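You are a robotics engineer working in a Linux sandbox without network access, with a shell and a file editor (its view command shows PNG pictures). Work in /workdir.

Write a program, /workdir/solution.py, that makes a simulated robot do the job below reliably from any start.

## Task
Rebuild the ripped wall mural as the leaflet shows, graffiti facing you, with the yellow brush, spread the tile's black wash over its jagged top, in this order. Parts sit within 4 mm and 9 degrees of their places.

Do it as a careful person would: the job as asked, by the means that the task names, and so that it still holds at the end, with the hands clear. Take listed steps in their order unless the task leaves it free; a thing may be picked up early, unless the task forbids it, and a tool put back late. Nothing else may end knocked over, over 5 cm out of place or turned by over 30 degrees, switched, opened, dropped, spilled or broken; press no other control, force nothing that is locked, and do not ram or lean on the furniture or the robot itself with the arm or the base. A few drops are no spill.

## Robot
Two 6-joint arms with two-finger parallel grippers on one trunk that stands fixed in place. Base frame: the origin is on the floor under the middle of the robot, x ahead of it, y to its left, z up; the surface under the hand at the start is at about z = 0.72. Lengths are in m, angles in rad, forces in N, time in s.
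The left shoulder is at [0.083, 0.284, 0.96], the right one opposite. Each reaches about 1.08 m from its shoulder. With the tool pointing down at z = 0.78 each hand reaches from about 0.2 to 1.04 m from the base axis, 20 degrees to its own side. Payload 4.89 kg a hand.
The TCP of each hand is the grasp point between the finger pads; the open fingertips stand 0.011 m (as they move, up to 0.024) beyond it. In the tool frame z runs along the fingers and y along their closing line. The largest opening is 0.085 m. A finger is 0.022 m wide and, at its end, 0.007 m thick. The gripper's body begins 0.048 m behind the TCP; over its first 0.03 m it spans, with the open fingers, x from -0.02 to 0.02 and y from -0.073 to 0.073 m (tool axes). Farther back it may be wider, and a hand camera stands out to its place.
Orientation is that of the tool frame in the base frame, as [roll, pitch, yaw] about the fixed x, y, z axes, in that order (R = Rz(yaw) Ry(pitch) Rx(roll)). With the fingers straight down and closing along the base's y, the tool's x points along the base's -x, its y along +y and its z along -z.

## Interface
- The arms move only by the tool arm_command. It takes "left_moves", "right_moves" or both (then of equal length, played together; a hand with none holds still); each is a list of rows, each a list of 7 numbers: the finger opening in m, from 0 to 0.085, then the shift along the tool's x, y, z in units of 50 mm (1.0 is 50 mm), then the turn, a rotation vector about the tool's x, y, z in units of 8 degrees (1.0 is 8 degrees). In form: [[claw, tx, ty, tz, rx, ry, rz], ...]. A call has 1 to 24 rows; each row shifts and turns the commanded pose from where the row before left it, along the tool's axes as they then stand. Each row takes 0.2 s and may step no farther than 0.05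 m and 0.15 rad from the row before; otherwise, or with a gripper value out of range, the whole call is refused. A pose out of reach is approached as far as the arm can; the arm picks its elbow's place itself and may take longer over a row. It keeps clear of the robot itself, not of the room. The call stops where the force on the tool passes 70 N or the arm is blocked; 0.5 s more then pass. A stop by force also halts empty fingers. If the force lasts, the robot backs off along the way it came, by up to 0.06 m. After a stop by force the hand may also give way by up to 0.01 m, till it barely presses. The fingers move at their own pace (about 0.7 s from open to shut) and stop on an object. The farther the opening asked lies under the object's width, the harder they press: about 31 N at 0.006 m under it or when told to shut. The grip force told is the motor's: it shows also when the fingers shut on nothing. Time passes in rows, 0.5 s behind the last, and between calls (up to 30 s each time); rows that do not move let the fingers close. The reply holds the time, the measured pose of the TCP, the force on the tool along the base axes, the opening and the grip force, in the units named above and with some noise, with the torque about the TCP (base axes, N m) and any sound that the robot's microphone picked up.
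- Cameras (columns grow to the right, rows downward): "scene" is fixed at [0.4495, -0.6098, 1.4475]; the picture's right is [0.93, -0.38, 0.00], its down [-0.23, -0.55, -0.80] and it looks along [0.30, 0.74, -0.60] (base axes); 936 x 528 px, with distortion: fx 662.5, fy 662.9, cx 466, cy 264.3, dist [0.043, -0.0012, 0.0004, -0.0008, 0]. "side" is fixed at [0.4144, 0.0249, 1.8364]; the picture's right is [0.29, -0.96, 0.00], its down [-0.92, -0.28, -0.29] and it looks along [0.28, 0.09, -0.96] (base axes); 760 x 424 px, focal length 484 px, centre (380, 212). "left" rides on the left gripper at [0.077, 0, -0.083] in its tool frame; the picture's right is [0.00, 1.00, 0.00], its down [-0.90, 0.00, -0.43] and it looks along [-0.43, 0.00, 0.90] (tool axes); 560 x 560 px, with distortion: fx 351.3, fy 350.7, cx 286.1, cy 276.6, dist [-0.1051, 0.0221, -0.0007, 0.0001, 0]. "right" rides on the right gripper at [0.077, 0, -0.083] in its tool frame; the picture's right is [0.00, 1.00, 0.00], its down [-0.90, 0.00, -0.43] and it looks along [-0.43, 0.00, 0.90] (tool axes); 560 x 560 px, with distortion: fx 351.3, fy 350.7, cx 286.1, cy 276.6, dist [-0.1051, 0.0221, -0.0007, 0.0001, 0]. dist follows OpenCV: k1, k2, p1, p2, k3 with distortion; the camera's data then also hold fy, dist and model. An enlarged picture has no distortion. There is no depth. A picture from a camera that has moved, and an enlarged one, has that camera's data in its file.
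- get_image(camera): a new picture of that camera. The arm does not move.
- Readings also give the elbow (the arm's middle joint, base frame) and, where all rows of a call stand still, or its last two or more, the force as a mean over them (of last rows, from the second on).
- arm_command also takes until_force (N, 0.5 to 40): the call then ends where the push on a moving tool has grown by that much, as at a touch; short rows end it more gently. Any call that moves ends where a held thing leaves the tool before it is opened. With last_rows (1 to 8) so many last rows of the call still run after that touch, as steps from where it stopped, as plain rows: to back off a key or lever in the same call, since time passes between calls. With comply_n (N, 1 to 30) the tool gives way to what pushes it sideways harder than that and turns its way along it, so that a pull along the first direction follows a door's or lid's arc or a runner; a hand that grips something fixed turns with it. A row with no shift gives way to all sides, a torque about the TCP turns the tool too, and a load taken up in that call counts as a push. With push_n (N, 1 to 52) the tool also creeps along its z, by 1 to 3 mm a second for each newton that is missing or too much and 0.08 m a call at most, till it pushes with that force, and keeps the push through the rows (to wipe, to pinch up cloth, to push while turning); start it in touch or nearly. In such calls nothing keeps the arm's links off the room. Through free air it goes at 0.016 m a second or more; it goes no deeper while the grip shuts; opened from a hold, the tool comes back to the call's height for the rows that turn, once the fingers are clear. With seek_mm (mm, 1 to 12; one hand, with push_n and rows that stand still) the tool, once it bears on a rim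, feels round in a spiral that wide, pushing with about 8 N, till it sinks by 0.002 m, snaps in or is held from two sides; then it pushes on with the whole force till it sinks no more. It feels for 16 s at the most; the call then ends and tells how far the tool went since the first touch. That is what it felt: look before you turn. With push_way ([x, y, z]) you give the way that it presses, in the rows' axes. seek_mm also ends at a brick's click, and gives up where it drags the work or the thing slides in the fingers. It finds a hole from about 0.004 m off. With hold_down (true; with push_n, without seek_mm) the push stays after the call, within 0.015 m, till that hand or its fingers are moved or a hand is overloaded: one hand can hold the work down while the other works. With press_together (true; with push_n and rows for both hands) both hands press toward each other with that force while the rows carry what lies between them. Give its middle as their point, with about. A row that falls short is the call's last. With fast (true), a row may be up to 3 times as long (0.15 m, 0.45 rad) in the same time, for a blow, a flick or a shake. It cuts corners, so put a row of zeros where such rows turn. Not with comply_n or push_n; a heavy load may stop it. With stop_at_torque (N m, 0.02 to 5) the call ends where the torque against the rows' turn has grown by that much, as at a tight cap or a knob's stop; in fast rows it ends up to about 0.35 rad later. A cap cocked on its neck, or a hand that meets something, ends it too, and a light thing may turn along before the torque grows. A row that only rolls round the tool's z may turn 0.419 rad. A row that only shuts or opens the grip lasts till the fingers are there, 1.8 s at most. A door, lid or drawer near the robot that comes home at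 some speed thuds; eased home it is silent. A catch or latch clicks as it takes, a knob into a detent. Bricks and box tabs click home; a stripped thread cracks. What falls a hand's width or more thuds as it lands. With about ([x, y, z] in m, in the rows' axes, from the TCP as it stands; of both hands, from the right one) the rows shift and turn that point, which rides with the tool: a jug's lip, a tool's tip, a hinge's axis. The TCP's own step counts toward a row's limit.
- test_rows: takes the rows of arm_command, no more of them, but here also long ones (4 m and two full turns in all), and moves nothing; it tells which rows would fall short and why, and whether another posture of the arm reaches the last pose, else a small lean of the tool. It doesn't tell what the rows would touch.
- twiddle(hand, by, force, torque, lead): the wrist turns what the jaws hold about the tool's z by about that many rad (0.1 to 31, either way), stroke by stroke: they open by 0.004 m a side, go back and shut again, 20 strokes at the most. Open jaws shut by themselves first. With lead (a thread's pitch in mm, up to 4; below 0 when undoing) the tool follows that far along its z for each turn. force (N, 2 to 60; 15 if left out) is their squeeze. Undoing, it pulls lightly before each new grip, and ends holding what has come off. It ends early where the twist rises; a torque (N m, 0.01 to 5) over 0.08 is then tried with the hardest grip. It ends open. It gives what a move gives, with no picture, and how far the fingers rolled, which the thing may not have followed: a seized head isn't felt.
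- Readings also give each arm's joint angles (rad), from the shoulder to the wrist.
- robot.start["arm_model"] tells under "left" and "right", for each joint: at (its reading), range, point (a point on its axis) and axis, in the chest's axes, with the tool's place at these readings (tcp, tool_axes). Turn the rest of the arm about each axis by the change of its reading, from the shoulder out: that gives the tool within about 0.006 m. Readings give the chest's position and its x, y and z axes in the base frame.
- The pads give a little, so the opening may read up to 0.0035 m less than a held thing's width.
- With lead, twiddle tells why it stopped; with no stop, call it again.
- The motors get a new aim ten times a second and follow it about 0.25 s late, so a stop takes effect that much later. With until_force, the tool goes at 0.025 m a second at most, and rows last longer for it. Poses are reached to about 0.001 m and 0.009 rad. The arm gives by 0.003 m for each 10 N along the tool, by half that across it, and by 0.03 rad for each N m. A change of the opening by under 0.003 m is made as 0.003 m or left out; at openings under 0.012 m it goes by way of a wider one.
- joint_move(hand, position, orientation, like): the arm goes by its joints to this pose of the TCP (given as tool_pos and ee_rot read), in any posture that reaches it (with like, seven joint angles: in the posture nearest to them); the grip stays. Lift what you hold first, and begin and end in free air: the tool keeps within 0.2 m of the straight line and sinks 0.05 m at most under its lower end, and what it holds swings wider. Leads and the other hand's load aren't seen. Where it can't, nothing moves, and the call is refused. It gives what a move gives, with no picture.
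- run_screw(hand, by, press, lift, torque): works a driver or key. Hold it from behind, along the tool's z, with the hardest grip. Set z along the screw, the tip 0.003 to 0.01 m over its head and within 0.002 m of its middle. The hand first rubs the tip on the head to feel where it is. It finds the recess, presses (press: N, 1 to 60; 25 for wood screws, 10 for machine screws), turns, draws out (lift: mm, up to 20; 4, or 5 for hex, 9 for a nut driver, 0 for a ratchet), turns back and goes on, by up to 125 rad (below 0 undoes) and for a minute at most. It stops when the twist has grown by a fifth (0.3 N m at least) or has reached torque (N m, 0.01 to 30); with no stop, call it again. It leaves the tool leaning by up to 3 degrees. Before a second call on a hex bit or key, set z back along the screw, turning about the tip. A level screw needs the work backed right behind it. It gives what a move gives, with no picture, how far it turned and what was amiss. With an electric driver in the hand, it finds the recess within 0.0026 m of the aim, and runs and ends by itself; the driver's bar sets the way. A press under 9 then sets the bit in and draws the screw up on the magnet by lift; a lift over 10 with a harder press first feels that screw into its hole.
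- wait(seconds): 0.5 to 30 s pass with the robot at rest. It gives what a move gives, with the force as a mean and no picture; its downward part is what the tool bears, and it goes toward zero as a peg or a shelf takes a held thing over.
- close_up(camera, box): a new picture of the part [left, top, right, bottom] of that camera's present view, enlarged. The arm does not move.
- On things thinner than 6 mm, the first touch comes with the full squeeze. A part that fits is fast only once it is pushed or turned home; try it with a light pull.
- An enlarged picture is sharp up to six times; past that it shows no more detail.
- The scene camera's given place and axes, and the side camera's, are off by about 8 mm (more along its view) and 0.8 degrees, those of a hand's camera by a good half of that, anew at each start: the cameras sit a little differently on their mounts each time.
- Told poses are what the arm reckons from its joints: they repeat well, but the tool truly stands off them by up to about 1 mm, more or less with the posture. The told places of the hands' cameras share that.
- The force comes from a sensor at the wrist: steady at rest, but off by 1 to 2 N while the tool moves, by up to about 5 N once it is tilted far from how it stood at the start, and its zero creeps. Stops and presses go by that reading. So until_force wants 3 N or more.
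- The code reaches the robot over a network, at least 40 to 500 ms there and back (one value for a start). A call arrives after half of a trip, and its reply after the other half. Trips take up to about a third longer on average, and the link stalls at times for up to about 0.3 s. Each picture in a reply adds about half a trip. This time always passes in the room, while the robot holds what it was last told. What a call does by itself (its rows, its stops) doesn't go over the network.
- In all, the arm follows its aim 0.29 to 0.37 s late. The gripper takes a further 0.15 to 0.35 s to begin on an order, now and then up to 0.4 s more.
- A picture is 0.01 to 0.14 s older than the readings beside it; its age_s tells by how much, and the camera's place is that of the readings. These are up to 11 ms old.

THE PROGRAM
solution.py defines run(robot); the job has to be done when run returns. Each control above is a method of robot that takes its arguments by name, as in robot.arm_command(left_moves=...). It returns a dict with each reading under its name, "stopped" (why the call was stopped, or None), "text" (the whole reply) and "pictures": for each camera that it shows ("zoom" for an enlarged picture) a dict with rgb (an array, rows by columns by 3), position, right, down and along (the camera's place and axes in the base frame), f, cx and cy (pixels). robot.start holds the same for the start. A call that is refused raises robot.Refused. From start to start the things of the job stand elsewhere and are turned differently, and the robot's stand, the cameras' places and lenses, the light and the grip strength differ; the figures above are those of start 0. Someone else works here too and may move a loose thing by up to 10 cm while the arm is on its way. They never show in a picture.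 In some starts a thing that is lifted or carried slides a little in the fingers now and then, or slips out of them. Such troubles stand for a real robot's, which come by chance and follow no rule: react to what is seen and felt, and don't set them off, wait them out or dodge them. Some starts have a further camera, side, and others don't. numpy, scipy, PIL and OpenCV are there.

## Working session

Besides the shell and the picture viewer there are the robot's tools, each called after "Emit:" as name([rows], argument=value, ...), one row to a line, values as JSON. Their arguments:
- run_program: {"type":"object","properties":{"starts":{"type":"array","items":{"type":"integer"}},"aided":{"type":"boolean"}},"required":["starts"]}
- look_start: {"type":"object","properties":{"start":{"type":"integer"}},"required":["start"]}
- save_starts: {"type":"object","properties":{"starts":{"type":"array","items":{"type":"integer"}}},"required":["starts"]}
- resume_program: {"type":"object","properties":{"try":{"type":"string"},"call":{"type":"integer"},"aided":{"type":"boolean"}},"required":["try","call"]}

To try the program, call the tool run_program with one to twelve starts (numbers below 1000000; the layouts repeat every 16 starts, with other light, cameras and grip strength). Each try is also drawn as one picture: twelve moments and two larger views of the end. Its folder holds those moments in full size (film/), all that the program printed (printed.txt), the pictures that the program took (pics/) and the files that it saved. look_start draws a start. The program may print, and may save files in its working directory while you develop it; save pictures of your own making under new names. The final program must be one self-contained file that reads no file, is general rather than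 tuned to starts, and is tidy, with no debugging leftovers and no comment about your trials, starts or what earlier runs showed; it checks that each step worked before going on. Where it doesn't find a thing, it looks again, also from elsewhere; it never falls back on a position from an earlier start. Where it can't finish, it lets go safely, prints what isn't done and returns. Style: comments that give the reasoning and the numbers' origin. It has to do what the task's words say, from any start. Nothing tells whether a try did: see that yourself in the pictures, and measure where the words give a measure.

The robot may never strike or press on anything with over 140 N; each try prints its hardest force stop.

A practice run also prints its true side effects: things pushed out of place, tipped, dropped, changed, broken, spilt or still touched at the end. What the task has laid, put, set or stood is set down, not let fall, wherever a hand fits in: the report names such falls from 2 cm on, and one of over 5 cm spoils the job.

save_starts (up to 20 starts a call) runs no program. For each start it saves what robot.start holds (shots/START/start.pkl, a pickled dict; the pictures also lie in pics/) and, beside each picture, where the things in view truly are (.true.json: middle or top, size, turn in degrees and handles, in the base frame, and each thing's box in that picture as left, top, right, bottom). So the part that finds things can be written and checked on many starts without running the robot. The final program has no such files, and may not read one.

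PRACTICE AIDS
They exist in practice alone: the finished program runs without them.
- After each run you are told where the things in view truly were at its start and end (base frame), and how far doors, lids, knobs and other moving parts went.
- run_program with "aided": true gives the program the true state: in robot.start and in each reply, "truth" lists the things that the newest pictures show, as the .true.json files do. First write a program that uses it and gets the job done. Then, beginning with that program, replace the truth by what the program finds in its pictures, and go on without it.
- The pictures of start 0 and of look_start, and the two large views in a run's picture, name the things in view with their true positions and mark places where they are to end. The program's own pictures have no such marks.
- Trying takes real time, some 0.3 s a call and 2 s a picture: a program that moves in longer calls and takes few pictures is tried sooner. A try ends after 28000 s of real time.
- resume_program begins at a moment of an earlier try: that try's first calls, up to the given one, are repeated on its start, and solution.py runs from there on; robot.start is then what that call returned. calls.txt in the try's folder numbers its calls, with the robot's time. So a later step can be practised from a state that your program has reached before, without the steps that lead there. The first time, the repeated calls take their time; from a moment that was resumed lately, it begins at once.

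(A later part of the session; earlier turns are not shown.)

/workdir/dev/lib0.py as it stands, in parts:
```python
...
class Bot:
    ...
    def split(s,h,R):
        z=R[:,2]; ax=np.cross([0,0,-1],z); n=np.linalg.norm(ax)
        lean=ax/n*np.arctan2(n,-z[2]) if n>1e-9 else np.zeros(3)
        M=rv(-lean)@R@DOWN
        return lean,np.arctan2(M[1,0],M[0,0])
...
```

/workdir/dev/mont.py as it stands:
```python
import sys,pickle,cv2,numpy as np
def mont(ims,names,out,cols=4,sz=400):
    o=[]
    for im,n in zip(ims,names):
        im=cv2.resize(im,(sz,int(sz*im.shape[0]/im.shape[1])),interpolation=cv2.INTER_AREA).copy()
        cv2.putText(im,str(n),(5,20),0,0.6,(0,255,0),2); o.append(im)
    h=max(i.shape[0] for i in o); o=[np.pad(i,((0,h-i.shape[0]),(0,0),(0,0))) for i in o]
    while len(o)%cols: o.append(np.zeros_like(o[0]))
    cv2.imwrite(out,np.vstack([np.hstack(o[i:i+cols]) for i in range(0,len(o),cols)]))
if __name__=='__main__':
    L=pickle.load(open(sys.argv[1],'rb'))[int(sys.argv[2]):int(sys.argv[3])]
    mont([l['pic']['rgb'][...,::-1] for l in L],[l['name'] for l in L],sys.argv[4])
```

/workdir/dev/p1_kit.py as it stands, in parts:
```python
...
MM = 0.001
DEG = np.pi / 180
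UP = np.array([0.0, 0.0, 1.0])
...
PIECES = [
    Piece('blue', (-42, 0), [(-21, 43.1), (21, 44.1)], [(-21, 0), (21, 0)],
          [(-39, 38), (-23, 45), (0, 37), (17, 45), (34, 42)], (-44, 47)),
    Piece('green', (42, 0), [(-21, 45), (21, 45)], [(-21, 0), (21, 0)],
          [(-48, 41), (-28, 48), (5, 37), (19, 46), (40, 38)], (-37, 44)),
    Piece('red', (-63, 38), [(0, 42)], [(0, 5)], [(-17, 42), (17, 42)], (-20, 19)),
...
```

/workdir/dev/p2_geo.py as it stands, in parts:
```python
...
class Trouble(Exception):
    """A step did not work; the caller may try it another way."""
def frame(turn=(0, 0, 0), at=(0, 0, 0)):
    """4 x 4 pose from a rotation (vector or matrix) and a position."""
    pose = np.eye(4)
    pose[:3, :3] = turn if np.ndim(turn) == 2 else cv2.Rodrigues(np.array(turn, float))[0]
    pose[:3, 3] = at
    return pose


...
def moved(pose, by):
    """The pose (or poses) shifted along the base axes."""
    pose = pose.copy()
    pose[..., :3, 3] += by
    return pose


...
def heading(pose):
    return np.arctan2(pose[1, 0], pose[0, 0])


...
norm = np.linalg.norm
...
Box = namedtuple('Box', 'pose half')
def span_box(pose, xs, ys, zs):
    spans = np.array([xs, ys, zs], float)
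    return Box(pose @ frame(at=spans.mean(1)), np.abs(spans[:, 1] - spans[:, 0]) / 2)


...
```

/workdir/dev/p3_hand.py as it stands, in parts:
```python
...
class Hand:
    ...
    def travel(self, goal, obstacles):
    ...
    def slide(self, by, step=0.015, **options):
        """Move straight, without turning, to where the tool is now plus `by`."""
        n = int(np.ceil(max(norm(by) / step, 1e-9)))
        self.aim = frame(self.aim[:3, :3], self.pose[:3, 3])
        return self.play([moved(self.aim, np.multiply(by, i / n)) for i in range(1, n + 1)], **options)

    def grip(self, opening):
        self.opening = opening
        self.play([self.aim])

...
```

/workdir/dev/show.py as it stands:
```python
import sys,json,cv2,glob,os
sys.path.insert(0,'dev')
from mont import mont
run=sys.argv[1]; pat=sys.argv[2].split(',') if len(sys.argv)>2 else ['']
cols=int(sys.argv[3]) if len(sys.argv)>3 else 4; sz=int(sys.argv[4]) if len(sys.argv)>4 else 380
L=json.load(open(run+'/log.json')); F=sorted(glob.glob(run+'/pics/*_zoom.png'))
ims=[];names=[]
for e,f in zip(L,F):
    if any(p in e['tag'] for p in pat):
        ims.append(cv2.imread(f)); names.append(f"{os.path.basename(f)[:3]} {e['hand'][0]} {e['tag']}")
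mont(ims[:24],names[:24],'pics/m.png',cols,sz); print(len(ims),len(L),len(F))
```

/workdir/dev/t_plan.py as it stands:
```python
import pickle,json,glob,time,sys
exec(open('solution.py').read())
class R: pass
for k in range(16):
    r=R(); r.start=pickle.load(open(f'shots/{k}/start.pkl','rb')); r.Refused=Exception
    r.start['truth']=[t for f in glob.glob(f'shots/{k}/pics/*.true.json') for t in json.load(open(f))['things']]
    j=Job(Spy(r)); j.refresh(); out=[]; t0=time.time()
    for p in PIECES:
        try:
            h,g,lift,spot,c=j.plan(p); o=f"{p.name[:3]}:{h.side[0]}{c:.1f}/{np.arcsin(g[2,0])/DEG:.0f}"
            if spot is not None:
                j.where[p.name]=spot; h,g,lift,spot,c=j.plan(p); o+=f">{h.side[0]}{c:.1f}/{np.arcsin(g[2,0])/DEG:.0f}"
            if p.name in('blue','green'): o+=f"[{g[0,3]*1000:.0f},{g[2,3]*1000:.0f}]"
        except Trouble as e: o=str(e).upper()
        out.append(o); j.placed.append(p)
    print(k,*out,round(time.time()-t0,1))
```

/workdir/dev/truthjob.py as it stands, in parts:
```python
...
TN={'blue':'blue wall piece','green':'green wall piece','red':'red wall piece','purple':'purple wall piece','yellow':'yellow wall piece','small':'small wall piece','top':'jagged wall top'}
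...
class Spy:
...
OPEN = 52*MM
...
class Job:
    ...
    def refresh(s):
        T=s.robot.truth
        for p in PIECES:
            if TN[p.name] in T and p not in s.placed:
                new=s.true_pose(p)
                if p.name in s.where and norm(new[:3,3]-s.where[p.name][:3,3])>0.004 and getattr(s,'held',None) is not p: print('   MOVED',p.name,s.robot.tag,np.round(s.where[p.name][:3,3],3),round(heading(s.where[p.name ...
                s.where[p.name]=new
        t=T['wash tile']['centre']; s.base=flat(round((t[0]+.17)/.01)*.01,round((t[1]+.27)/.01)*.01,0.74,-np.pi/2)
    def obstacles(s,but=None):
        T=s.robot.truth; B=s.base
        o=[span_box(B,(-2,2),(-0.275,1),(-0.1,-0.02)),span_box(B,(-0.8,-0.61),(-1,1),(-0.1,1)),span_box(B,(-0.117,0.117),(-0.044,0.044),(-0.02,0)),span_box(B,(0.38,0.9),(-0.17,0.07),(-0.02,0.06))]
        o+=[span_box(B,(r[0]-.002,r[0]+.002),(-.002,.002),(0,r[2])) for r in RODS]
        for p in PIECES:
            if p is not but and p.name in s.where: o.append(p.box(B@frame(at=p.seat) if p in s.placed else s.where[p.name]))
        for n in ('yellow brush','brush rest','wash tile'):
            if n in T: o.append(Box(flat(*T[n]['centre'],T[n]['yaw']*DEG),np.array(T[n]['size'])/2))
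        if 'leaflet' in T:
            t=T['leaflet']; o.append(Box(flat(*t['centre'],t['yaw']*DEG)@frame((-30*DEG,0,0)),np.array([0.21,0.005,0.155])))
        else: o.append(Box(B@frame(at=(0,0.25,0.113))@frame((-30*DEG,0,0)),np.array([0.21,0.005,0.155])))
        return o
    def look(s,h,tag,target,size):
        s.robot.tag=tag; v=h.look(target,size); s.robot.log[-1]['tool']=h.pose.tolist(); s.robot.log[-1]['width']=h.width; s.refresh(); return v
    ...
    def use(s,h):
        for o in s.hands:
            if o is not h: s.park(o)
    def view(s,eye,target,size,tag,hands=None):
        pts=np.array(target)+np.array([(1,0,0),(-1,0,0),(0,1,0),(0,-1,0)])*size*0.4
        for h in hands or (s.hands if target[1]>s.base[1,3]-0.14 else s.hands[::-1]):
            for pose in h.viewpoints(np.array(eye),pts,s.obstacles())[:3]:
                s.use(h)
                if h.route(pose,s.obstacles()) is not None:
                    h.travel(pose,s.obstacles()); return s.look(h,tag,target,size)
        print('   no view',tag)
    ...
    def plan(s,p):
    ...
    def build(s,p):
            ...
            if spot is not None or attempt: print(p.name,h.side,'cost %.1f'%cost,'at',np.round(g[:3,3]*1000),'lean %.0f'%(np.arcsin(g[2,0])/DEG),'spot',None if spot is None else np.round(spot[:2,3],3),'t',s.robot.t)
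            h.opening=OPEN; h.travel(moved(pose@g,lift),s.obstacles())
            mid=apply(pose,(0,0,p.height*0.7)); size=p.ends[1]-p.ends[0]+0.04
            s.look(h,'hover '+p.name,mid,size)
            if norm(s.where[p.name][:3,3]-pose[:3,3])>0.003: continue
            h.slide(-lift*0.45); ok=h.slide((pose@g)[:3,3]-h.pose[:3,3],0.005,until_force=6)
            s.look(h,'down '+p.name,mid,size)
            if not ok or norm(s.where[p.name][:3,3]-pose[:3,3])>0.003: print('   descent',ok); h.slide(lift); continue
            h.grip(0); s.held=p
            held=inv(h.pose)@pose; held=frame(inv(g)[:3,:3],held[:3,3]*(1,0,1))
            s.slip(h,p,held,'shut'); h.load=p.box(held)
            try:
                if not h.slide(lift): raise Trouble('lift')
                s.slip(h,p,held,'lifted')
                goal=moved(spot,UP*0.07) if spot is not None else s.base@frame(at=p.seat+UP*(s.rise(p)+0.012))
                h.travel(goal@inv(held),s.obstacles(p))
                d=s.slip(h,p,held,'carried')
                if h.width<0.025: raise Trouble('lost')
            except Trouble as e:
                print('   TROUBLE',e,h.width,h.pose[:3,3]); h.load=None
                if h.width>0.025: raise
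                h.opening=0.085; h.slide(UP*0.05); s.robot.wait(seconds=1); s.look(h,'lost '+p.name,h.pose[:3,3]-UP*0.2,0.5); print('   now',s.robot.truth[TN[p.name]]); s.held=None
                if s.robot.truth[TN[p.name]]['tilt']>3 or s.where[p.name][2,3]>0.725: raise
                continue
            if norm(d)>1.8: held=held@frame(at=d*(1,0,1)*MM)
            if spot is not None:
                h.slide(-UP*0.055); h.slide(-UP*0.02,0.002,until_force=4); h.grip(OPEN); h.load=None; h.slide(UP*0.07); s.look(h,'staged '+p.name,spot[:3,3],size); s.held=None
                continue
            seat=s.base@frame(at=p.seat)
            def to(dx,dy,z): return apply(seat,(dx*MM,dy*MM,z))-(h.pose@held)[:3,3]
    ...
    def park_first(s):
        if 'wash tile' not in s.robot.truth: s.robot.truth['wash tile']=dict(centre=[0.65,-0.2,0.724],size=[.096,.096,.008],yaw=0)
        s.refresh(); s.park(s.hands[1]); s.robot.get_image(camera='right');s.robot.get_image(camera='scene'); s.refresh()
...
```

```bash
cd /workdir; cat > dev/grips.py <<'E'
import json,sys,glob
exec(open('dev/p1_kit.py').read()); exec(open('dev/p2_geo.py').read())
def pose(r,s): return frame(Rotation.from_euler('xyz',r[s+'_ee_rot']).as_matrix(),r[s+'_tool_pos'])
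for run in sys.argv[1:]:
    C=json.load(open(run+'/calls.json')); L={e['n']:e for e in json.load(open(run+'/log.json'))}
    print(run)
    for i,c in enumerate(C):
        e=L.get(c['n']+1)
        if c['k']=='arm_command' and e and e['tag'].startswith('shut'):
            s=e['hand']; r=c['rep']; p=pose(r,s); prev=[d for d in C[:i] if d['k']=='arm_command'][-1]['rep']; q=pose(prev,s)
            print('  ',c['n'],e['tag'],s,'tcp',np.round(q[:3,3],4),'lean %.0f'%(np.arcsin(p[2,0])/DEG),'w',r[s+'_gripper_width'],'F',r[s+'_grip_force'],'force',prev[s+'_contact_force'],r[s+'_contact_force'],'dz %.1f'%((p[2,3]-q[2,3])*1000),r['stopped'] or '',[l for l in r['text'].split('\n') if 'sound' in l or 'hear' in l])
E
python3 dev/grips.py runs/012_* runs/013_*
```

```text
runs/012_start0
   51 shut blue left tcp [ 0.797  -0.1593  0.7552] lean 40 w 0.0341 F 30.6 force [-2.8, -1.2, 2.6] [-2.7, -1.2, 2.8] dz 0.0  []
   72 shut green right tcp [0.7822 0.3007 0.761 ] lean 30 w 0.0341 F 30.4 force [0.6, -0.1, -0.8] [0.6, -0.1, -0.8] dz -0.1  []
   92 shut red left tcp [0.7268 0.1789 0.7607] lean 0 w 0.0341 F 30.7 force [-0.4, -0.6, 0.6] [-0.3, -0.7, 0.4] dz -0.1  []
   111 shut purple left tcp [0.6407 0.2054 0.7607] lean 0 w 0.0341 F 31.0 force [-0.2, -0.1, 1.3] [-0.2, -0.4, 1.2] dz 0.0  []
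   131 shut yellow left tcp [0.8914 0.4878 0.7608] lean 0 w 0.0341 F 30.5 force [0.0, -0.4, 0.8] [-0.1, -0.6, 1.0] dz 0.0  []
   152 shut small right tcp [ 0.976  -0.196   0.7497] lean 20 w 0.0341 F 30.9 force [0.1, -0.1, -0.2] [0.2, -0.2, -0.4] dz -0.1  []
   170 shut small left tcp [ 0.7197 -0.0888  0.7453] lean -0 w 0.0341 F 30.5 force [-0.6, -0.6, 0.8] [-0.4, -0.6, 1.0] dz 0.1  []
   189 shut top left tcp [0.6705 0.3573 0.7694] lean 0 w 0.0341 F 30.8 force [-0.5, -1.2, 0.2] [-0.2, -1.0, 0.5] dz 0.1  []
runs/012_start1
   50 shut blue left tcp [ 0.7892 -0.1849  0.7552] lean 40 w 0.0339 F 31.9 force [0.3, 0.8, 0.0] [0.4, 1.2, -0.2] dz 0.3  []
   72 shut green right tcp [0.7267 0.1481 0.7592] lean 30 w 0.0339 F 32.1 force [0.8, 0.0, 0.0] [0.8, -0.1, 0.4] dz -0.1  []
   92 shut red left tcp [ 0.7306 -0.051   0.7603] lean -0 w 0.0339 F 32.0 force [-0.1, -0.1, -0.1] [-0.1, -0.1, 0.0] dz 0.0  []
   111 shut purple left tcp [0.6587 0.2116 0.7614] lean -0 w 0.0339 F 31.5 force [0.0, -0.1, 0.7] [-0.4, -0.3, 0.3] dz 0.0  []
   130 shut yellow left tcp [0.8715 0.2136 0.7604] lean 0 w 0.0339 F 32.0 force [-0.6, 0.4, 0.0] [-0.2, 0.3, 0.4] dz 0.0  []
   150 shut small right tcp [ 0.8287 -0.2466  0.747 ] lean -0 w 0.0339 F 32.0 force [0.0, 0.0, -0.7] [0.2, 0.1, -0.4] dz 0.0  []
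   170 shut top left tcp [0.8249 0.3633 0.7697] lean -0 w 0.0339 F 31.6 force [-0.3, -0.2, 0.2] [-0.6, 0.0, 0.5] dz 0.3  []
runs/013_start2
   101 shut blue right tcp [ 0.927  -0.1799  0.773 ] lean 10 w 0.034 F 41.1 force [0.2, 0.4, -0.4] [-0.2, 0.2, -0.3] dz 0.2  []
   120 shut green right tcp [0.779  0.2224 0.756 ] lean 40 w 0.0403 F 39.0 force [0.2, -0.8, -1.0] [0.5, -0.5, -1.1] dz -0.2  ['heard: crash']
runs/013_start3
   108 shut blue right tcp [ 0.8001 -0.2158  0.7779] lean 10 w 0.034 F 37.8 force [-0.1, 0.4, 0.2] [0.1, 0.5, 0.3] dz 0.0  []
   128 shut green left tcp [0.7993 0.3242 0.7784] lean -0 w 0.022 F 38.3 force [-0.5, 0.1, -0.1] [-0.5, 0.5, -0.3] dz 0.0  ['heard: crash']
runs/013_start4
   106 shut blue right tcp [ 0.9145 -0.067   0.7573] lean 10 w 0.034 F 37.3 force [-0.1, 0.0, 0.6] [0.3, -0.2, 0.4] dz 0.2  []
   124 shut blue left tcp [0.7197 0.1184 0.7588] lean 30 w 0.034 F 38.6 force [-1.2, -0.8, 1.1] [-1.4, -0.7, 1.1] dz 0.0  []
   144 shut green right tcp [0.7843 0.1781 0.7607] lean 20 w 0.034 F 37.3 force [0.7, -0.5, 1.1] [0.3, -0.6, 1.2] dz 0.0  []
   170 shut red right tcp [ 0.836  -0.2705  0.7605] lean 10 w 0.034 F 37.9 force [-0.7, 0.3, 0.1] [-0.2, 0.6, 0.6] dz -0.1  []
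   191 shut purple left tcp [0.8638 0.2023 0.7608] lean 0 w 0.034 F 38.3 force [0.8, -0.1, 0.1] [0.6, -0.3, 0.4] dz 0.0  []
   210 shut yellow left tcp [0.6141 0.1652 0.7605] lean -0 w 0.034 F 37.8 force [0.4, -0.5, 0.7] [0.3, -0.4, 0.6] dz 0.1  []
   230 shut small right tcp [ 0.9182 -0.2003  0.7474] lean 0 w 0.0184 F 38.1 force [0.0, 0.4, 0.1] [0.2, 0.3, 0.2] dz -0.3  ['heard: crash']
runs/013_start5
   107 shut blue left tcp [ 0.7388 -0.1989  0.7716] lean 10 w 0.0341 F 33.9 force [-0.3, 0.8, -0.1] [-0.1, 1.0, -0.2] dz 0.3  []
   118 shut blue left tcp [ 0.7318 -0.2111  0.7724] lean 10 w 0.0341 F 34.0 force [-0.2, 0.9, -0.4] [-0.1, 0.9, -0.2] dz 0.1  []
   139 shut green right tcp [0.6706 0.1701 0.7564] lean 40 w 0.0341 F 33.7 force [0.1, -1.1, 0.1] [0.1, -0.9, 0.3] dz 0.0  []
   158 shut red right tcp [ 0.8363 -0.1856  0.7767] lean 10 w 0.0341 F 33.8 force [0.5, -0.9, 0.1] [0.6, -1.1, 0.5] dz 0.2  []
   178 shut purple left tcp [0.7346 0.0536 0.761 ] lean 0 w 0.0341 F 33.6 force [-0.4, 0.7, -0.3] [-0.5, 0.8, -0.1] dz 0.1  []
   197 shut yellow left tcp [0.8597 0.4061 0.76  ] lean 0 w 0.0341 F 33.6 force [-0.4, 1.1, -0.2] [-0.5, 1.1, -0.1] dz 0.1  []
   218 shut small right tcp [ 0.8973 -0.1789  0.7472] lean -0 w 0.022 F 33.4 force [0.4, 0.0, 0.1] [0.4, -0.4, 0.1] dz 0.1  ['heard: crash']
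runs/013_start7
   108 shut blue left tcp [ 0.7519 -0.1592  0.7559] lean 40 w 0.034 F 39.5 force [0.4, -0.5, -0.2] [0.5, -0.6, 0.0] dz 0.1  []
   129 shut green right tcp [0.7306 0.1738 0.7585] lean 30 w 0.0216 F 40.1 force [-2.1, 1.1, -0.4] [-1.6, -0.1, 5.0] dz 5.7 stopped in row 1 (right hand): the force on the tool passed its limit at 117 N (the readings are from after the stop); the commanded pose is now the measured one ['heard: crash']
runs/013_start8
   114 shut blue right tcp [ 0.9029 -0.2093  0.7769] lean 10 w 0.034 F 20.8 force [0.1, 0.1, 0.0] [-0.1, 0.0, -0.6] dz 0.8  []
   134 shut green left tcp [0.7754 0.271  0.7773] lean 0 w 0.034 F 20.9 force [-0.6, -0.7, -0.3] [-0.7, -0.7, -0.2] dz 0.0  []
   153 shut red left tcp [ 0.7947 -0.1125  0.7602] lean -0 w 0.034 F 20.8 force [-0.3, -0.3, -0.4] [-0.1, -0.1, -0.6] dz 0.2  []
   172 shut purple left tcp [0.6433 0.2375 0.761 ] lean -0 w 0.034 F 21.2 force [-0.2, -0.9, -0.1] [-0.2, -1.0, -0.1] dz -0.1  []
   191 shut yellow left tcp [0.8522 0.419  0.7608] lean 0 w 0.034 F 20.9 force [-0.3, -1.1, -0.2] [-0.2, -1.0, -0.4] dz 0.2  []
   211 shut small left tcp [ 0.7437 -0.2483  0.749 ] lean 10 w 0.034 F 20.2 force [0.0, -0.5, 0.3] [0.5, -1.1, 2.8] dz 0.1  []
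   232 shut top left tcp [0.8468 0.2491 0.7697] lean 0 w 0.034 F 21.1 force [-0.3, -0.7, -0.2] [0.3, -0.7, -0.2] dz -0.2  []
```

```bash
cd /workdir; python3 - <<'E'
import sys,json,cv2,glob,os
sys.path.insert(0,'dev')
from mont import mont
ims=[];names=[]
for k,p in ((2,'green'),(3,'green'),(7,'green'),(4,'small'),(5,'small'),(8,'small')):
    run=f'runs/013_start{k}'
    L=json.load(open(run+'/log.json')); F=sorted(glob.glob(run+'/pics/*_zoom.png'))
    for e,f in zip(L,F):
        if e['tag'] in ('down '+p,'shut '+p): ims.append(cv2.imread(f)); names.append(f"{k} {e['hand'][0]} {e['tag']}")
mont(ims,names,'pics/m.png',4,400)
E
```

```text
(no output)
```

View /workdir/pics/m.png

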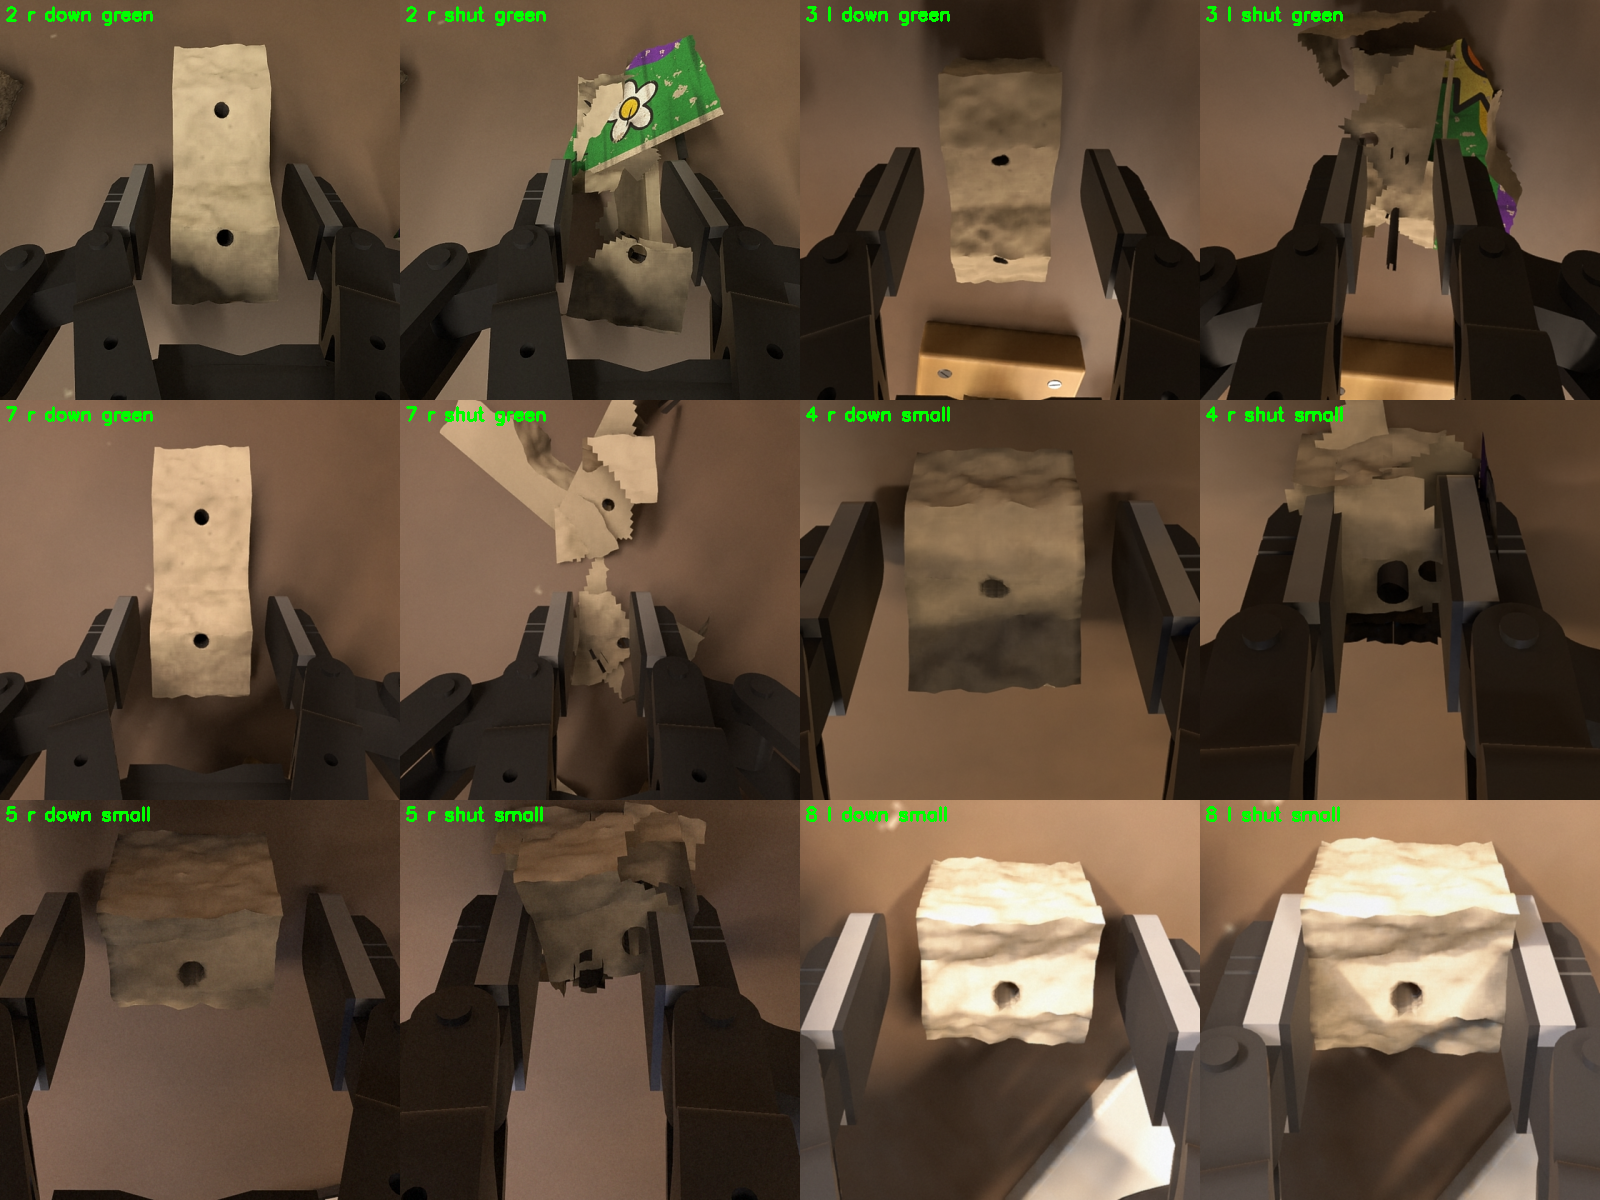

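```bash
cd /workdir; cat > dev/ex_grip.py <<'E'

class Job2(Job):
    def work(s):
        L,R=s.hands; s.robot.get_image(camera='scene'); s.park_first()
        s.view((0.62,0.15,1.2),(0.8,0.12,0.74),0.4,'wide0',[L]); s.look(L,'wide',(0.85,0.12,0.74),0.9)
        s.view((0.62,-0.15,1.2),(0.8,-0.15,0.74),0.4,'wide0',[R]); s.look(R,'wide',(0.85,-0.12,0.74),0.9)
        for p in (PIECES[5],PIECES[1],PIECES[2],PIECES[6]):
            try: h,g,lift,spot,cost=s.plan(p)
            except Trouble: continue
            s.use(h); pose=s.where[p.name]
            h.opening=OPEN; h.travel(moved(pose@g,lift),s.obstacles()); s.look(h,'x',pose[:3,3],0.1)
            h.slide((pose@g)[:3,3]-h.pose[:3,3],0.005,until_force=6); s.look(h,'x',pose[:3,3],0.1)
            if norm(s.where[p.name][:3,3]-pose[:3,3])>0.003: h.slide(lift); continue
            out=[]
            for w in (34.6,34.2,33.9,33.6,33.3,33,32.5,32,31,30,29,28,0,0,0):
                h.grip(0.039); h.grip(w*MM); r=h.reply
                out.append(f"{w}:{h.width*1000:.1f}/{r[h.side+'_grip_force']}")
                if 'crash' in r['text']: out.append('CRASH'); break
            print(p.name,*out)
            h.grip(0.06); h.slide(lift)
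def run(robot):
    Job2(Spy(robot)).work()
E
cat dev/p1_kit.py dev/p2_geo.py dev/p3_hand.py dev/truthjob.py dev/ex_grip.py > solution.py
```

```text
(no output)
```

Emit:
run_program(starts=[2,5,8], aided=true)

```text
start 2: the program ran to its end; ended at 205 s after 124 calls; force stops 0; side effects: rip beige broken; picture: runs/014_start2/film.png
truly, at the start (base frame, m): blue wall piece middle [0.925, -0.197, 0.743], turned -94.0 degrees; green wall piece middle [0.785, 0.237, 0.744], turned -111.0 degrees; red wall piece middle [0.623, 0.145, 0.741], turned -174.0 degrees; purple wall piece middle [0.876, 0.182, 0.741], turned -147.0 degrees; yellow wall piece middle [0.89, 0.352, 0.741], turned 37.0 degrees; small wall piece middle [0.922, 0.076, 0.736], turned -65.0 degrees; jagged wall top middle [0.66, 0.279, 0.748], turned -128.0 degrees; yellow brush middle [0.661, -0.052, 0.744], turned -53.0 degrees; wash tile middle [0.65, -0.25, 0.724], turned -87.0 degrees; brush rest middle [0.655, -0.045, 0.732], turned -53.0 degrees
truly, at the end (base frame, m): blue wall piece middle [0.925, -0.197, 0.743], turned -94.0 degrees; green wall piece middle [0.747, 0.323, 0.744], turned -108.0 degrees; red wall piece middle [0.623, 0.144, 0.741], turned -174.0 degrees; purple wall piece middle [0.876, 0.182, 0.741], turned -147.0 degrees; yellow wall piece middle [0.89, 0.352, 0.741], turned 37.0 degrees; small wall piece middle [-8.2, 18.7, -59.984], turned -65.0 degrees; jagged wall top middle [0.66, 0.279, 0.748], turned -128.0 degrees; yellow brush middle [0.661, -0.052, 0.744], turned -53.0 degrees; brush rest middle [0.655, -0.045, 0.732], turned -53.0 degrees; mould plate middle [0.71, -0.48, 0.75], turned -90.0 degrees; mould plate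 middle [0.71, -0.524, 0.75], turned -90.0 degrees; mould plate middle [0.71, -0.436, 0.75], turned -90.0 degrees; mould plate middle [0.71, -0.568, 0.75], turned -90.0 degrees
small 34.6:34.3/0.0 34.2:34.3/0.1 33.9:34.3/0.2 33.6:34.0/2.1 33.3:34.0/3.5 33:34.0/4.5 32.5:34.0/8.6 32:34.0/8.2 31:34.0/16.1 30:34.0/20.5 29:34.0/23.7 28:34.0/35.8 0:22.8/40.7 CRASH
   MOVED small x [0.922 0.075 0.72 ] -65 -> {'name': 'small wall piece', 'centre': [-8.2, 18.7, -59.984], 'size': [0.037, 0.034, 0.032], 'yaw': -65.0, 'tilt': 0, 'foot_top_z': [-60.0, -59.968]}
   MOVED green x [0.784 0.235 0.72 ] -111 -> {'name': 'green wall piece', 'centre': [0.747, 0.323, 0.744], 'size': [0.092, 0.034, 0.048], 'yaw': -108.0, 'tilt': 0, 'foot_top_z': [0.72, 0.768]}
red 34.6:34.3/0.0 34.2:34.3/0.1 33.9:34.3/0.1 33.6:34.0/1.6 33.3:34.0/0.3 33:34.0/3.9 32.5:34.0/7.8 32:34.0/8.6 31:34.0/15.9 30:34.0/19.7 29:34.0/27.0 28:34.0/35.4 0:34.0/41.0 0:34.0/41.0 0:34.0/40.6
top 34.6:35.3/0.1 34.2:34.0/0.1 33.9:34.0/0.1 33.6:34.0/2.2 33.3:34.0/0.5 33:34.0/3.1 32.5:34.0/7.8 32:34.0/8.0 31:34.0/16.3 30:34.0/20.5 29:34.0/24.4 28:34.0/35.5 0:34.0/40.7 0:34.0/40.7 0:34.0/41.0

start 5: the program ran to its end; ended at 204 s after 121 calls; force stops 0; side effects: rip beige broken; picture: runs/014_start5/film.png
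truly, at the start (base frame, m): blue wall piece middle [0.743, -0.182, 0.743], turned 80.0 degrees; green wall piece middle [0.669, 0.186, 0.744], turned -88.0 degrees; red wall piece middle [0.837, -0.183, 0.741], turned -97.0 degrees; purple wall piece middle [0.734, 0.054, 0.741], turned -162.0 degrees; yellow wall piece middle [0.86, 0.406, 0.741], turned 139.0 degrees; small wall piece middle [0.896, -0.179, 0.736], turned -13.0 degrees; jagged wall top middle [0.897, 0.178, 0.748], turned -83.0 degrees; yellow brush middle [0.624, 0.01, 0.744], turned -115.0 degrees; mould plate middle [0.71, -0.392, 0.75], turned -90.0 degrees; wash tile middle [0.65, -0.25, 0.724], turned -87.0 degrees; mould plate middle [0.71, -0.436, 0.75], turned -90.0 degrees; mould plate middle [0.71, -0.48, 0.75], turned -90.0 degrees; brush rest middle [0.628, 0.019, 0.732], turned -115.0 degrees; plate holder middle [0.71, -0.48, 0.727], turned -90.0 degrees; mould plate middle [0.71, -0.524, 0.75], turned -90.0 degrees
truly, at the end (base frame, m): blue wall piece middle [0.743, -0.182, 0.743], turned 80.0 degrees; green wall piece middle [0.669, 0.187, 0.744], turned -88.0 degrees; red wall piece middle [0.834, -0.277, 0.741], turned -98.0 degrees; purple wall piece middle [0.734, 0.054, 0.741], turned -162.0 degrees; yellow wall piece middle [0.86, 0.406, 0.741], turned 139.0 degrees; small wall piece middle [-8.207, 18.697, -59.984], turned -13.0 degrees; jagged wall top middle [0.897, 0.178, 0.748], turned -83.0 degrees; yellow brush middle [0.624, 0.01, 0.744], turned -115.0 degrees; leaflet middle [1.088, 0.031, 0.853], turned -84.0 degrees; brush rest middle [0.628, 0.019, 0.732], turned -115.0 degrees; mould plate middle [0.71, -0.48, 0.75], turned -90.0 degrees; mould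 plate middle [0.71, -0.524, 0.75], turned -90.0 degrees; mould plate middle [0.71, -0.436, 0.75], turned -90.0 degrees; mould plate middle [0.71, -0.568, 0.75], turned -90.0 degrees
small 34.6:34.4/0.0 34.2:34.4/0.0 33.9:34.4/0.1 33.6:34.1/2.1 33.3:34.1/0.2 33:34.1/3.4 32.5:34.1/3.6 32:34.1/6.6 31:34.1/9.8 30:34.1/13.2 29:34.1/16.7 28:34.1/19.7 0:25.1/34.0 CRASH
   MOVED small x [ 0.897 -0.179  0.72 ] -13 -> {'name': 'small wall piece', 'centre': [-8.207, 18.697, -59.984], 'size': [0.037, 0.034, 0.032], 'yaw': -13.0, 'tilt': 0, 'foot_top_z': [-60.0, -59.968]}
green 34.6:34.7/0.1 34.2:34.7/0.0 33.9:34.1/1.2 33.6:34.1/0.2 33.3:34.1/3.2 33:34.1/3.5 32.5:34.1/3.7 32:34.1/6.6 31:34.1/10.1 30:34.1/13.0 29:34.1/16.6 28:34.1/19.9 0:34.1/33.9 0:34.1/34.1 0:34.1/33.8
   MOVED red x [ 0.837 -0.183  0.72 ] -97 -> {'name': 'red wall piece', 'centre': [0.834, -0.277, 0.741], 'size': [0.039, 0.034, 0.042], 'yaw': -98.0, 'tilt': 0, 'foot_top_z': [0.72, 0.762]}
top 34.6:34.4/0.1 34.2:34.4/0.0 33.9:34.4/0.0 33.6:34.1/2.1 33.3:34.1/0.0 33:34.1/3.3 32.5:34.1/3.0 32:34.1/6.5 31:34.1/10.2 30:34.1/12.8 29:34.1/16.9 28:34.1/20.3 0:34.1/33.9 0:34.1/33.3 0:34.1/34.2

start 8: the program ran to its end; ended at 261 s after 158 calls; force stops 0; side effects: none; picture: runs/014_start8/film.png
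truly, at the start (base frame, m): blue wall piece middle [0.896, -0.243, 0.743], turned -122.0 degrees; green wall piece middle [0.777, 0.261, 0.744], turned -81.0 degrees; red wall piece middle [0.795, -0.112, 0.741], turned -135.0 degrees; purple wall piece middle [0.643, 0.238, 0.741], turned -173.0 degrees; yellow wall piece middle [0.851, 0.419, 0.741], turned -48.0 degrees; small wall piece middle [0.745, -0.251, 0.736], turned 126.0 degrees; jagged wall top middle [0.847, 0.251, 0.748], turned -104.0 degrees; yellow brush middle [0.714, 0.094, 0.744], turned -76.0 degrees; wash tile middle [0.65, -0.2, 0.724], turned -87.0 degrees; mould plate middle [0.71, -0.342, 0.75], turned -90.0 degrees; mould plate middle [0.71, -0.386, 0.75], turned -90.0 degrees; mould plate middle [0.71, -0.43, 0.75], turned -90.0 degrees; plate holder middle [0.71, -0.43, 0.727], turned -90.0 degrees; mould plate middle [0.71, -0.474, 0.75], turned -90.0 degrees; brush rest middle [0.712, 0.103, 0.732], turned -76.0 degrees; mould side middle [0.826, -0.43, 0.756], turned -90.0 degrees
truly, at the end (base frame, m): blue wall piece middle [0.896, -0.243, 0.743], turned -122.0 degrees; green wall piece middle [0.778, 0.261, 0.744], turned -81.0 degrees; red wall piece middle [0.795, -0.112, 0.741], turned -135.0 degrees; purple wall piece middle [0.643, 0.238, 0.741], turned -173.0 degrees; yellow wall piece middle [0.851, 0.419, 0.741], turned -48.0 degrees; small wall piece middle [0.746, -0.25, 0.736], turned 126.0 degrees; jagged wall top middle [0.848, 0.251, 0.748], turned -104.0 degrees; yellow brush middle [0.714, 0.094, 0.744], turned -76.0 degrees; brush rest middle [0.712, 0.103, 0.732], turned -76.0 degrees; leaflet middle [1.044, 0.089, 0.853], turned -98.0 degrees; mould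 plate middle [0.71, -0.518, 0.75], turned -90.0 degrees; mould plate middle [0.71, -0.474, 0.75], turned -90.0 degrees; mould plate middle [0.71, -0.43, 0.75], turned -90.0 degrees
small 34.6:34.3/0.0 34.2:34.3/0.1 33.9:34.3/0.1 33.6:34.0/0.6 33.3:34.0/2.1 33:34.0/1.4 32.5:34.0/4.0 32:34.0/4.1 31:34.0/8.0 30:34.0/12.5 29:34.0/12.7 28:34.0/20.6 0:34.0/21.0 0:34.0/20.9 0:34.0/20.4
green 34.6:34.3/0.1 34.2:34.3/0.1 33.9:34.0/0.6 33.6:34.0/0.0 33.3:34.0/2.0 33:34.0/2.4 32.5:34.0/3.5 32:34.0/3.9 31:34.0/8.2 30:34.0/12.4 29:34.0/12.7 28:34.0/20.2 0:34.0/21.0 0:34.0/20.8 0:34.0/20.4
red 34.6:34.3/0.1 34.2:34.3/0.1 33.9:34.0/0.8 33.6:34.0/0.0 33.3:34.0/1.5 33:34.0/1.7 32.5:34.0/4.1 32:34.0/4.2 31:34.0/7.7 30:34.0/11.9 29:34.0/12.2 28:34.0/20.6 0:34.0/20.6 0:34.0/20.7 0:34.0/20.5
top 34.6:34.3/0.2 34.2:34.3/0.1 33.9:34.3/0.1 33.6:34.0/1.2 33.3:34.0/2.6 33:34.0/2.0 32.5:34.0/4.4 32:34.0/4.3 31:34.0/8.1 30:34.0/12.4 29:34.0/12.8 28:34.0/20.2 0:34.0/20.2 0:34.0/21.3 0:34.0/20.7
```

```bash
cd /workdir; python3 - <<'E'
import json,glob,numpy as np,collections
for k in (2,3,7,8):
    L=json.load(open(f'runs/013_start{k}/log.json')); seen={}
    tile=[t for e in L for t in e['truth'] or [] if t['name']=='wash tile'][0]['centre']; b=np.array(tile[:2])+(0.17,0.27)
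    for e in L:
        for t in e['truth'] or []:
            if 'wall' not in t['name']: seen[(t['name'],tuple(np.round(t['centre'],2)))]=t
    print(k,b)
    for t in seen.values():
        if k in(2,8): print('  ',t['name'],np.round(np.array(t['centre'])-(*b,0),3),t['size'],t['yaw'],t['tilt'])
        elif t['name']=='leaflet': print('  ',t)
E
python3 dev/show.py runs/013_start5 survey,wide 4 440
```

```text
2 [0.82 0.02]
   yellow brush [-0.159 -0.072  0.744] [0.19, 0.016, 0.016] -53.0 1
   brush rest [-0.165 -0.065  0.732] [0.12, 0.044, 0.024] -53.0 0
   mould plate [-0.11 -0.5   0.75] [0.01, 0.059, 0.05] -90.0 0
   mould plate [-0.11  -0.544  0.75 ] [0.01, 0.059, 0.05] -90.0 0
   mould plate [-0.11  -0.456  0.75 ] [0.01, 0.059, 0.05] -90.0 0
   mould plate [-0.11  -0.588  0.75 ] [0.01, 0.059, 0.05] -90.0 0
   mould plate [-0.11  -0.412  0.75 ] [0.01, 0.059, 0.05] -90.0 0
   wash tile [-0.17  -0.27   0.724] [0.096, 0.096, 0.008] -87.0 0
   mould side [ 0.006 -0.5    0.756] [0.176, 0.012, 0.062] -90.0 0
   plate holder [-0.11  -0.5    0.727] [0.21, 0.076, 0.015] -90.0 0
   mould side [ 0.054 -0.5    0.756] [0.176, 0.012, 0.062] 90.0 0
   side holder [ 0.03  -0.5    0.727] [0.2, 0.084, 0.015] -90.0 0
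   leaflet [0.256 0.003 0.853] [0.42, 0.193, 0.265] -87.0 0
3 [0.82 0.07]
   {'name': 'leaflet', 'centre': [1.095, 0.008, 0.853], 'size': [0.42, 0.193, 0.265], 'yaw': -95.0, 'tilt': 0, 'foot_top_z': [0.72, 0.985]}
7 [0.82 0.02]
   {'name': 'leaflet', 'centre': [1.102, 0.092, 0.853], 'size': [0.42, 0.193, 0.265], 'yaw': -93.0, 'tilt': 0, 'foot_top_z': [0.72, 0.985]}
8 [0.82 0.07]
   yellow brush [-0.106  0.024  0.744] [0.19, 0.016, 0.016] -76.0 1
   brush rest [-0.108  0.033  0.732] [0.12, 0.044, 0.024] -76.0 0
   mould plate [-0.11  -0.588  0.75 ] [0.01, 0.059, 0.05] -90.0 0
   mould plate [-0.11  -0.544  0.75 ] [0.01, 0.059, 0.05] -90.0 0
   mould plate [-0.11 -0.5   0.75] [0.01, 0.059, 0.05] -90.0 0
   mould plate [-0.11  -0.412  0.75 ] [0.01, 0.059, 0.05] -90.0 0
   wash tile [-0.17  -0.27   0.724] [0.096, 0.096, 0.008] -87.0 0
   mould plate [-0.11  -0.456  0.75 ] [0.01, 0.059, 0.05] -90.0 0
   plate holder [-0.11  -0.5    0.727] [0.21, 0.076, 0.015] -90.0 0
   mould side [ 0.006 -0.5    0.756] [0.176, 0.012, 0.062] -90.0 0
   mould side [ 0.054 -0.5    0.756] [0.176, 0.012, 0.062] 90.0 0
   side holder [ 0.03  -0.5    0.727] [0.2, 0.084, 0.015] -90.0 0
   leaflet [0.224 0.019 0.853] [0.42, 0.193, 0.265] -98.0 0
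10 86 86
```

View /workdir/pics/m.png

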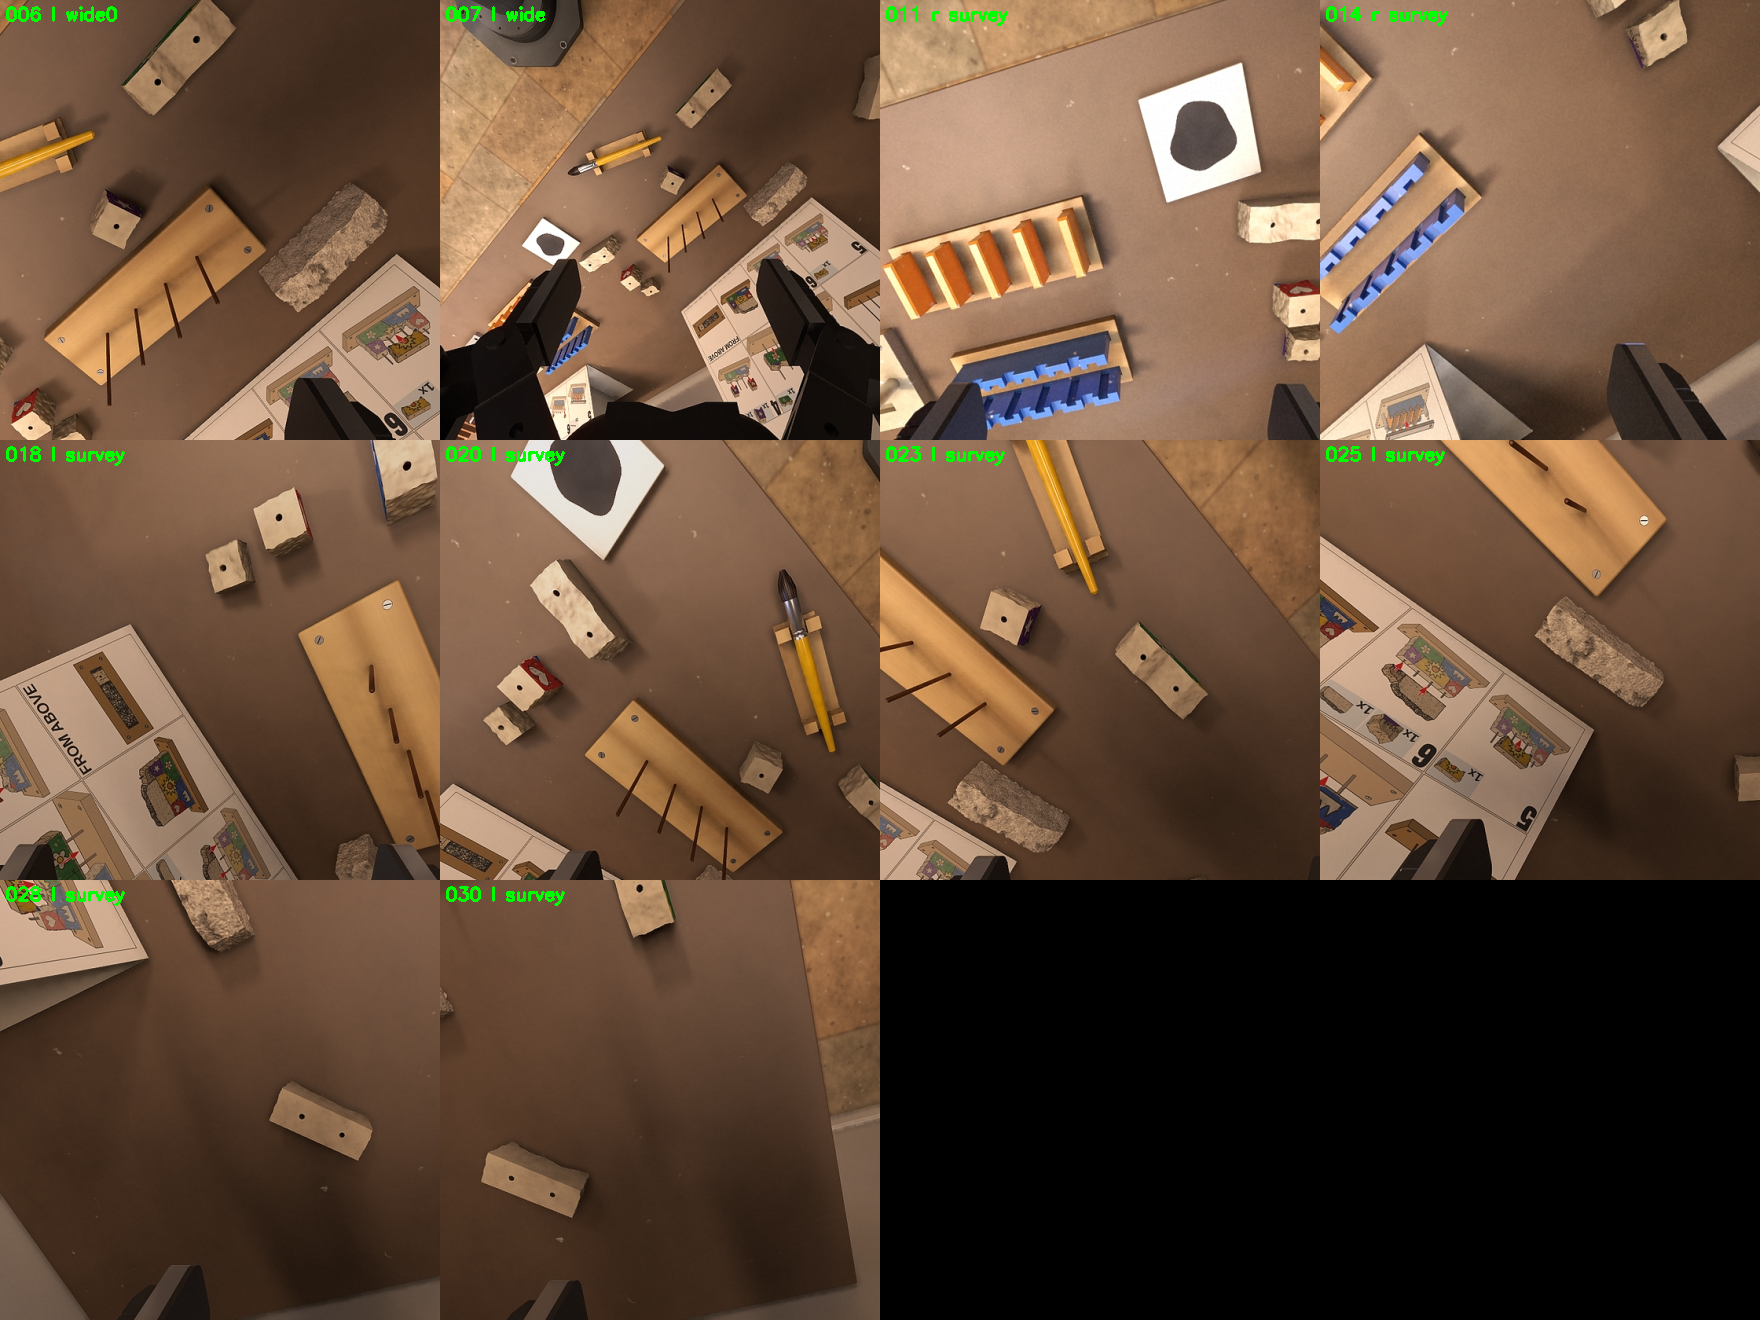

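```bash
cd /workdir; python3 - <<'E'
s=open('dev/truthjob.py').read()
s=s.replace("span_box(B,(0.38,0.9),(-0.17,0.07),(-0.02,0.06))]","span_box(B,(0.395,0.9),(-0.148,0.072),(-0.02,-0.005)),span_box(B,(0.407,0.9),(-0.14,-0.08),(-0.02,0.036)),span_box(B,(0.412,0.9),(0,0.06),(-0.02,0.048))]")
s=s.replace("h.grip(0); s.held=p","h.grip(0.04); h.grip(0.0305); s.held=p")
s=s.replace("if h.width<0.025: raise Trouble('lost')","if h.width<0.0325: raise Trouble('lost')")
s=s.replace("if h.width>0.025: raise\n","if h.width>0.0325: raise\n")
s=s.replace("print('   TROUBLE',e,h.width,h.pose[:3,3]); h.load=None","print('   TROUBLE',p.name,e,h.width,h.pose[:3,3],'from',np.round(pose[:3,3],3),round(heading(pose)/DEG),[l for l in h.reply['text'].split('\\n') if 'heard' in l]); h.load=None")
s=s.replace("s.look(h,'lost '+p.name,h.pose[:3,3]-UP*0.2,0.5);","s.look(h,'lost '+p.name,h.pose[:3,3]-UP*0.2,0.5); s.view((*h.pose[:2,3]-(0.08,0),1.15),(*h.pose[:2,3],0.74),0.35,'lost2 '+p.name);")
s=s.replace("        if 'leaflet' in T:","        if 'leaflet' in T and T['leaflet']['centre'][1]>B[1,3]-0.25:")
s=s.replace("frame((-30*DEG,0,0)),np.array([0.21,0.005,0.155])))\n        else","frame((-36*DEG,0,0)),np.array([0.21,0.003,0.163])))\n        else")
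s=s.replace("Box(B@frame(at=(0,0.25,0.113))@frame((-30*DEG,0,0)),np.array([0.21,0.005,0.155]))","Box(B@frame(at=(0,0.25,0.113))@frame((-36*DEG,0,0)),np.array([0.19,0.003,0.163]))")
s=s.replace("np.round(s.where[p.name][:3,3],3),round(heading(s.where[p.name])/DEG),'->',T[TN[p.name]])","np.round(s.where[p.name][:3,3],3),round(heading(s.where[p.name])/DEG),'->',T[TN[p.name]]['centre'],T[TN[p.name]]['yaw'],T[TN[p.name]]['tilt'])")
open('dev/truthjob.py','w').write(s)
E
cat dev/p1_kit.py dev/p2_geo.py dev/p3_hand.py dev/truthjob.py > solution.py; python3 dev/t_plan.py | grep -E "^(6|12|15) "
```

```text
6 blu:r2.6/10[-16,53] gre:r1.7/30[24,39] red:r0.3/10 pur:l0.0/-0 yel:l0.0/-0 sma:r3.3/-0 top:l0.0/-0 2.9
12 blu:r0.3/10>l1.7/30[-24,39] gre:r1.6/40[14,36] red:r0.7/20 pur:l2.4/-10 yel:l1.0/-0 sma:l4.5/30 top:l0.0/-0 3.7
15 blu:l1.6/40[-14,36] gre:l1.8/20[28,41] red:r1.0/30 NO GRASP FOR PURPLE yel:l0.2/-0 sma:l0.6/-0 top:l0.0/-0 2.7
```

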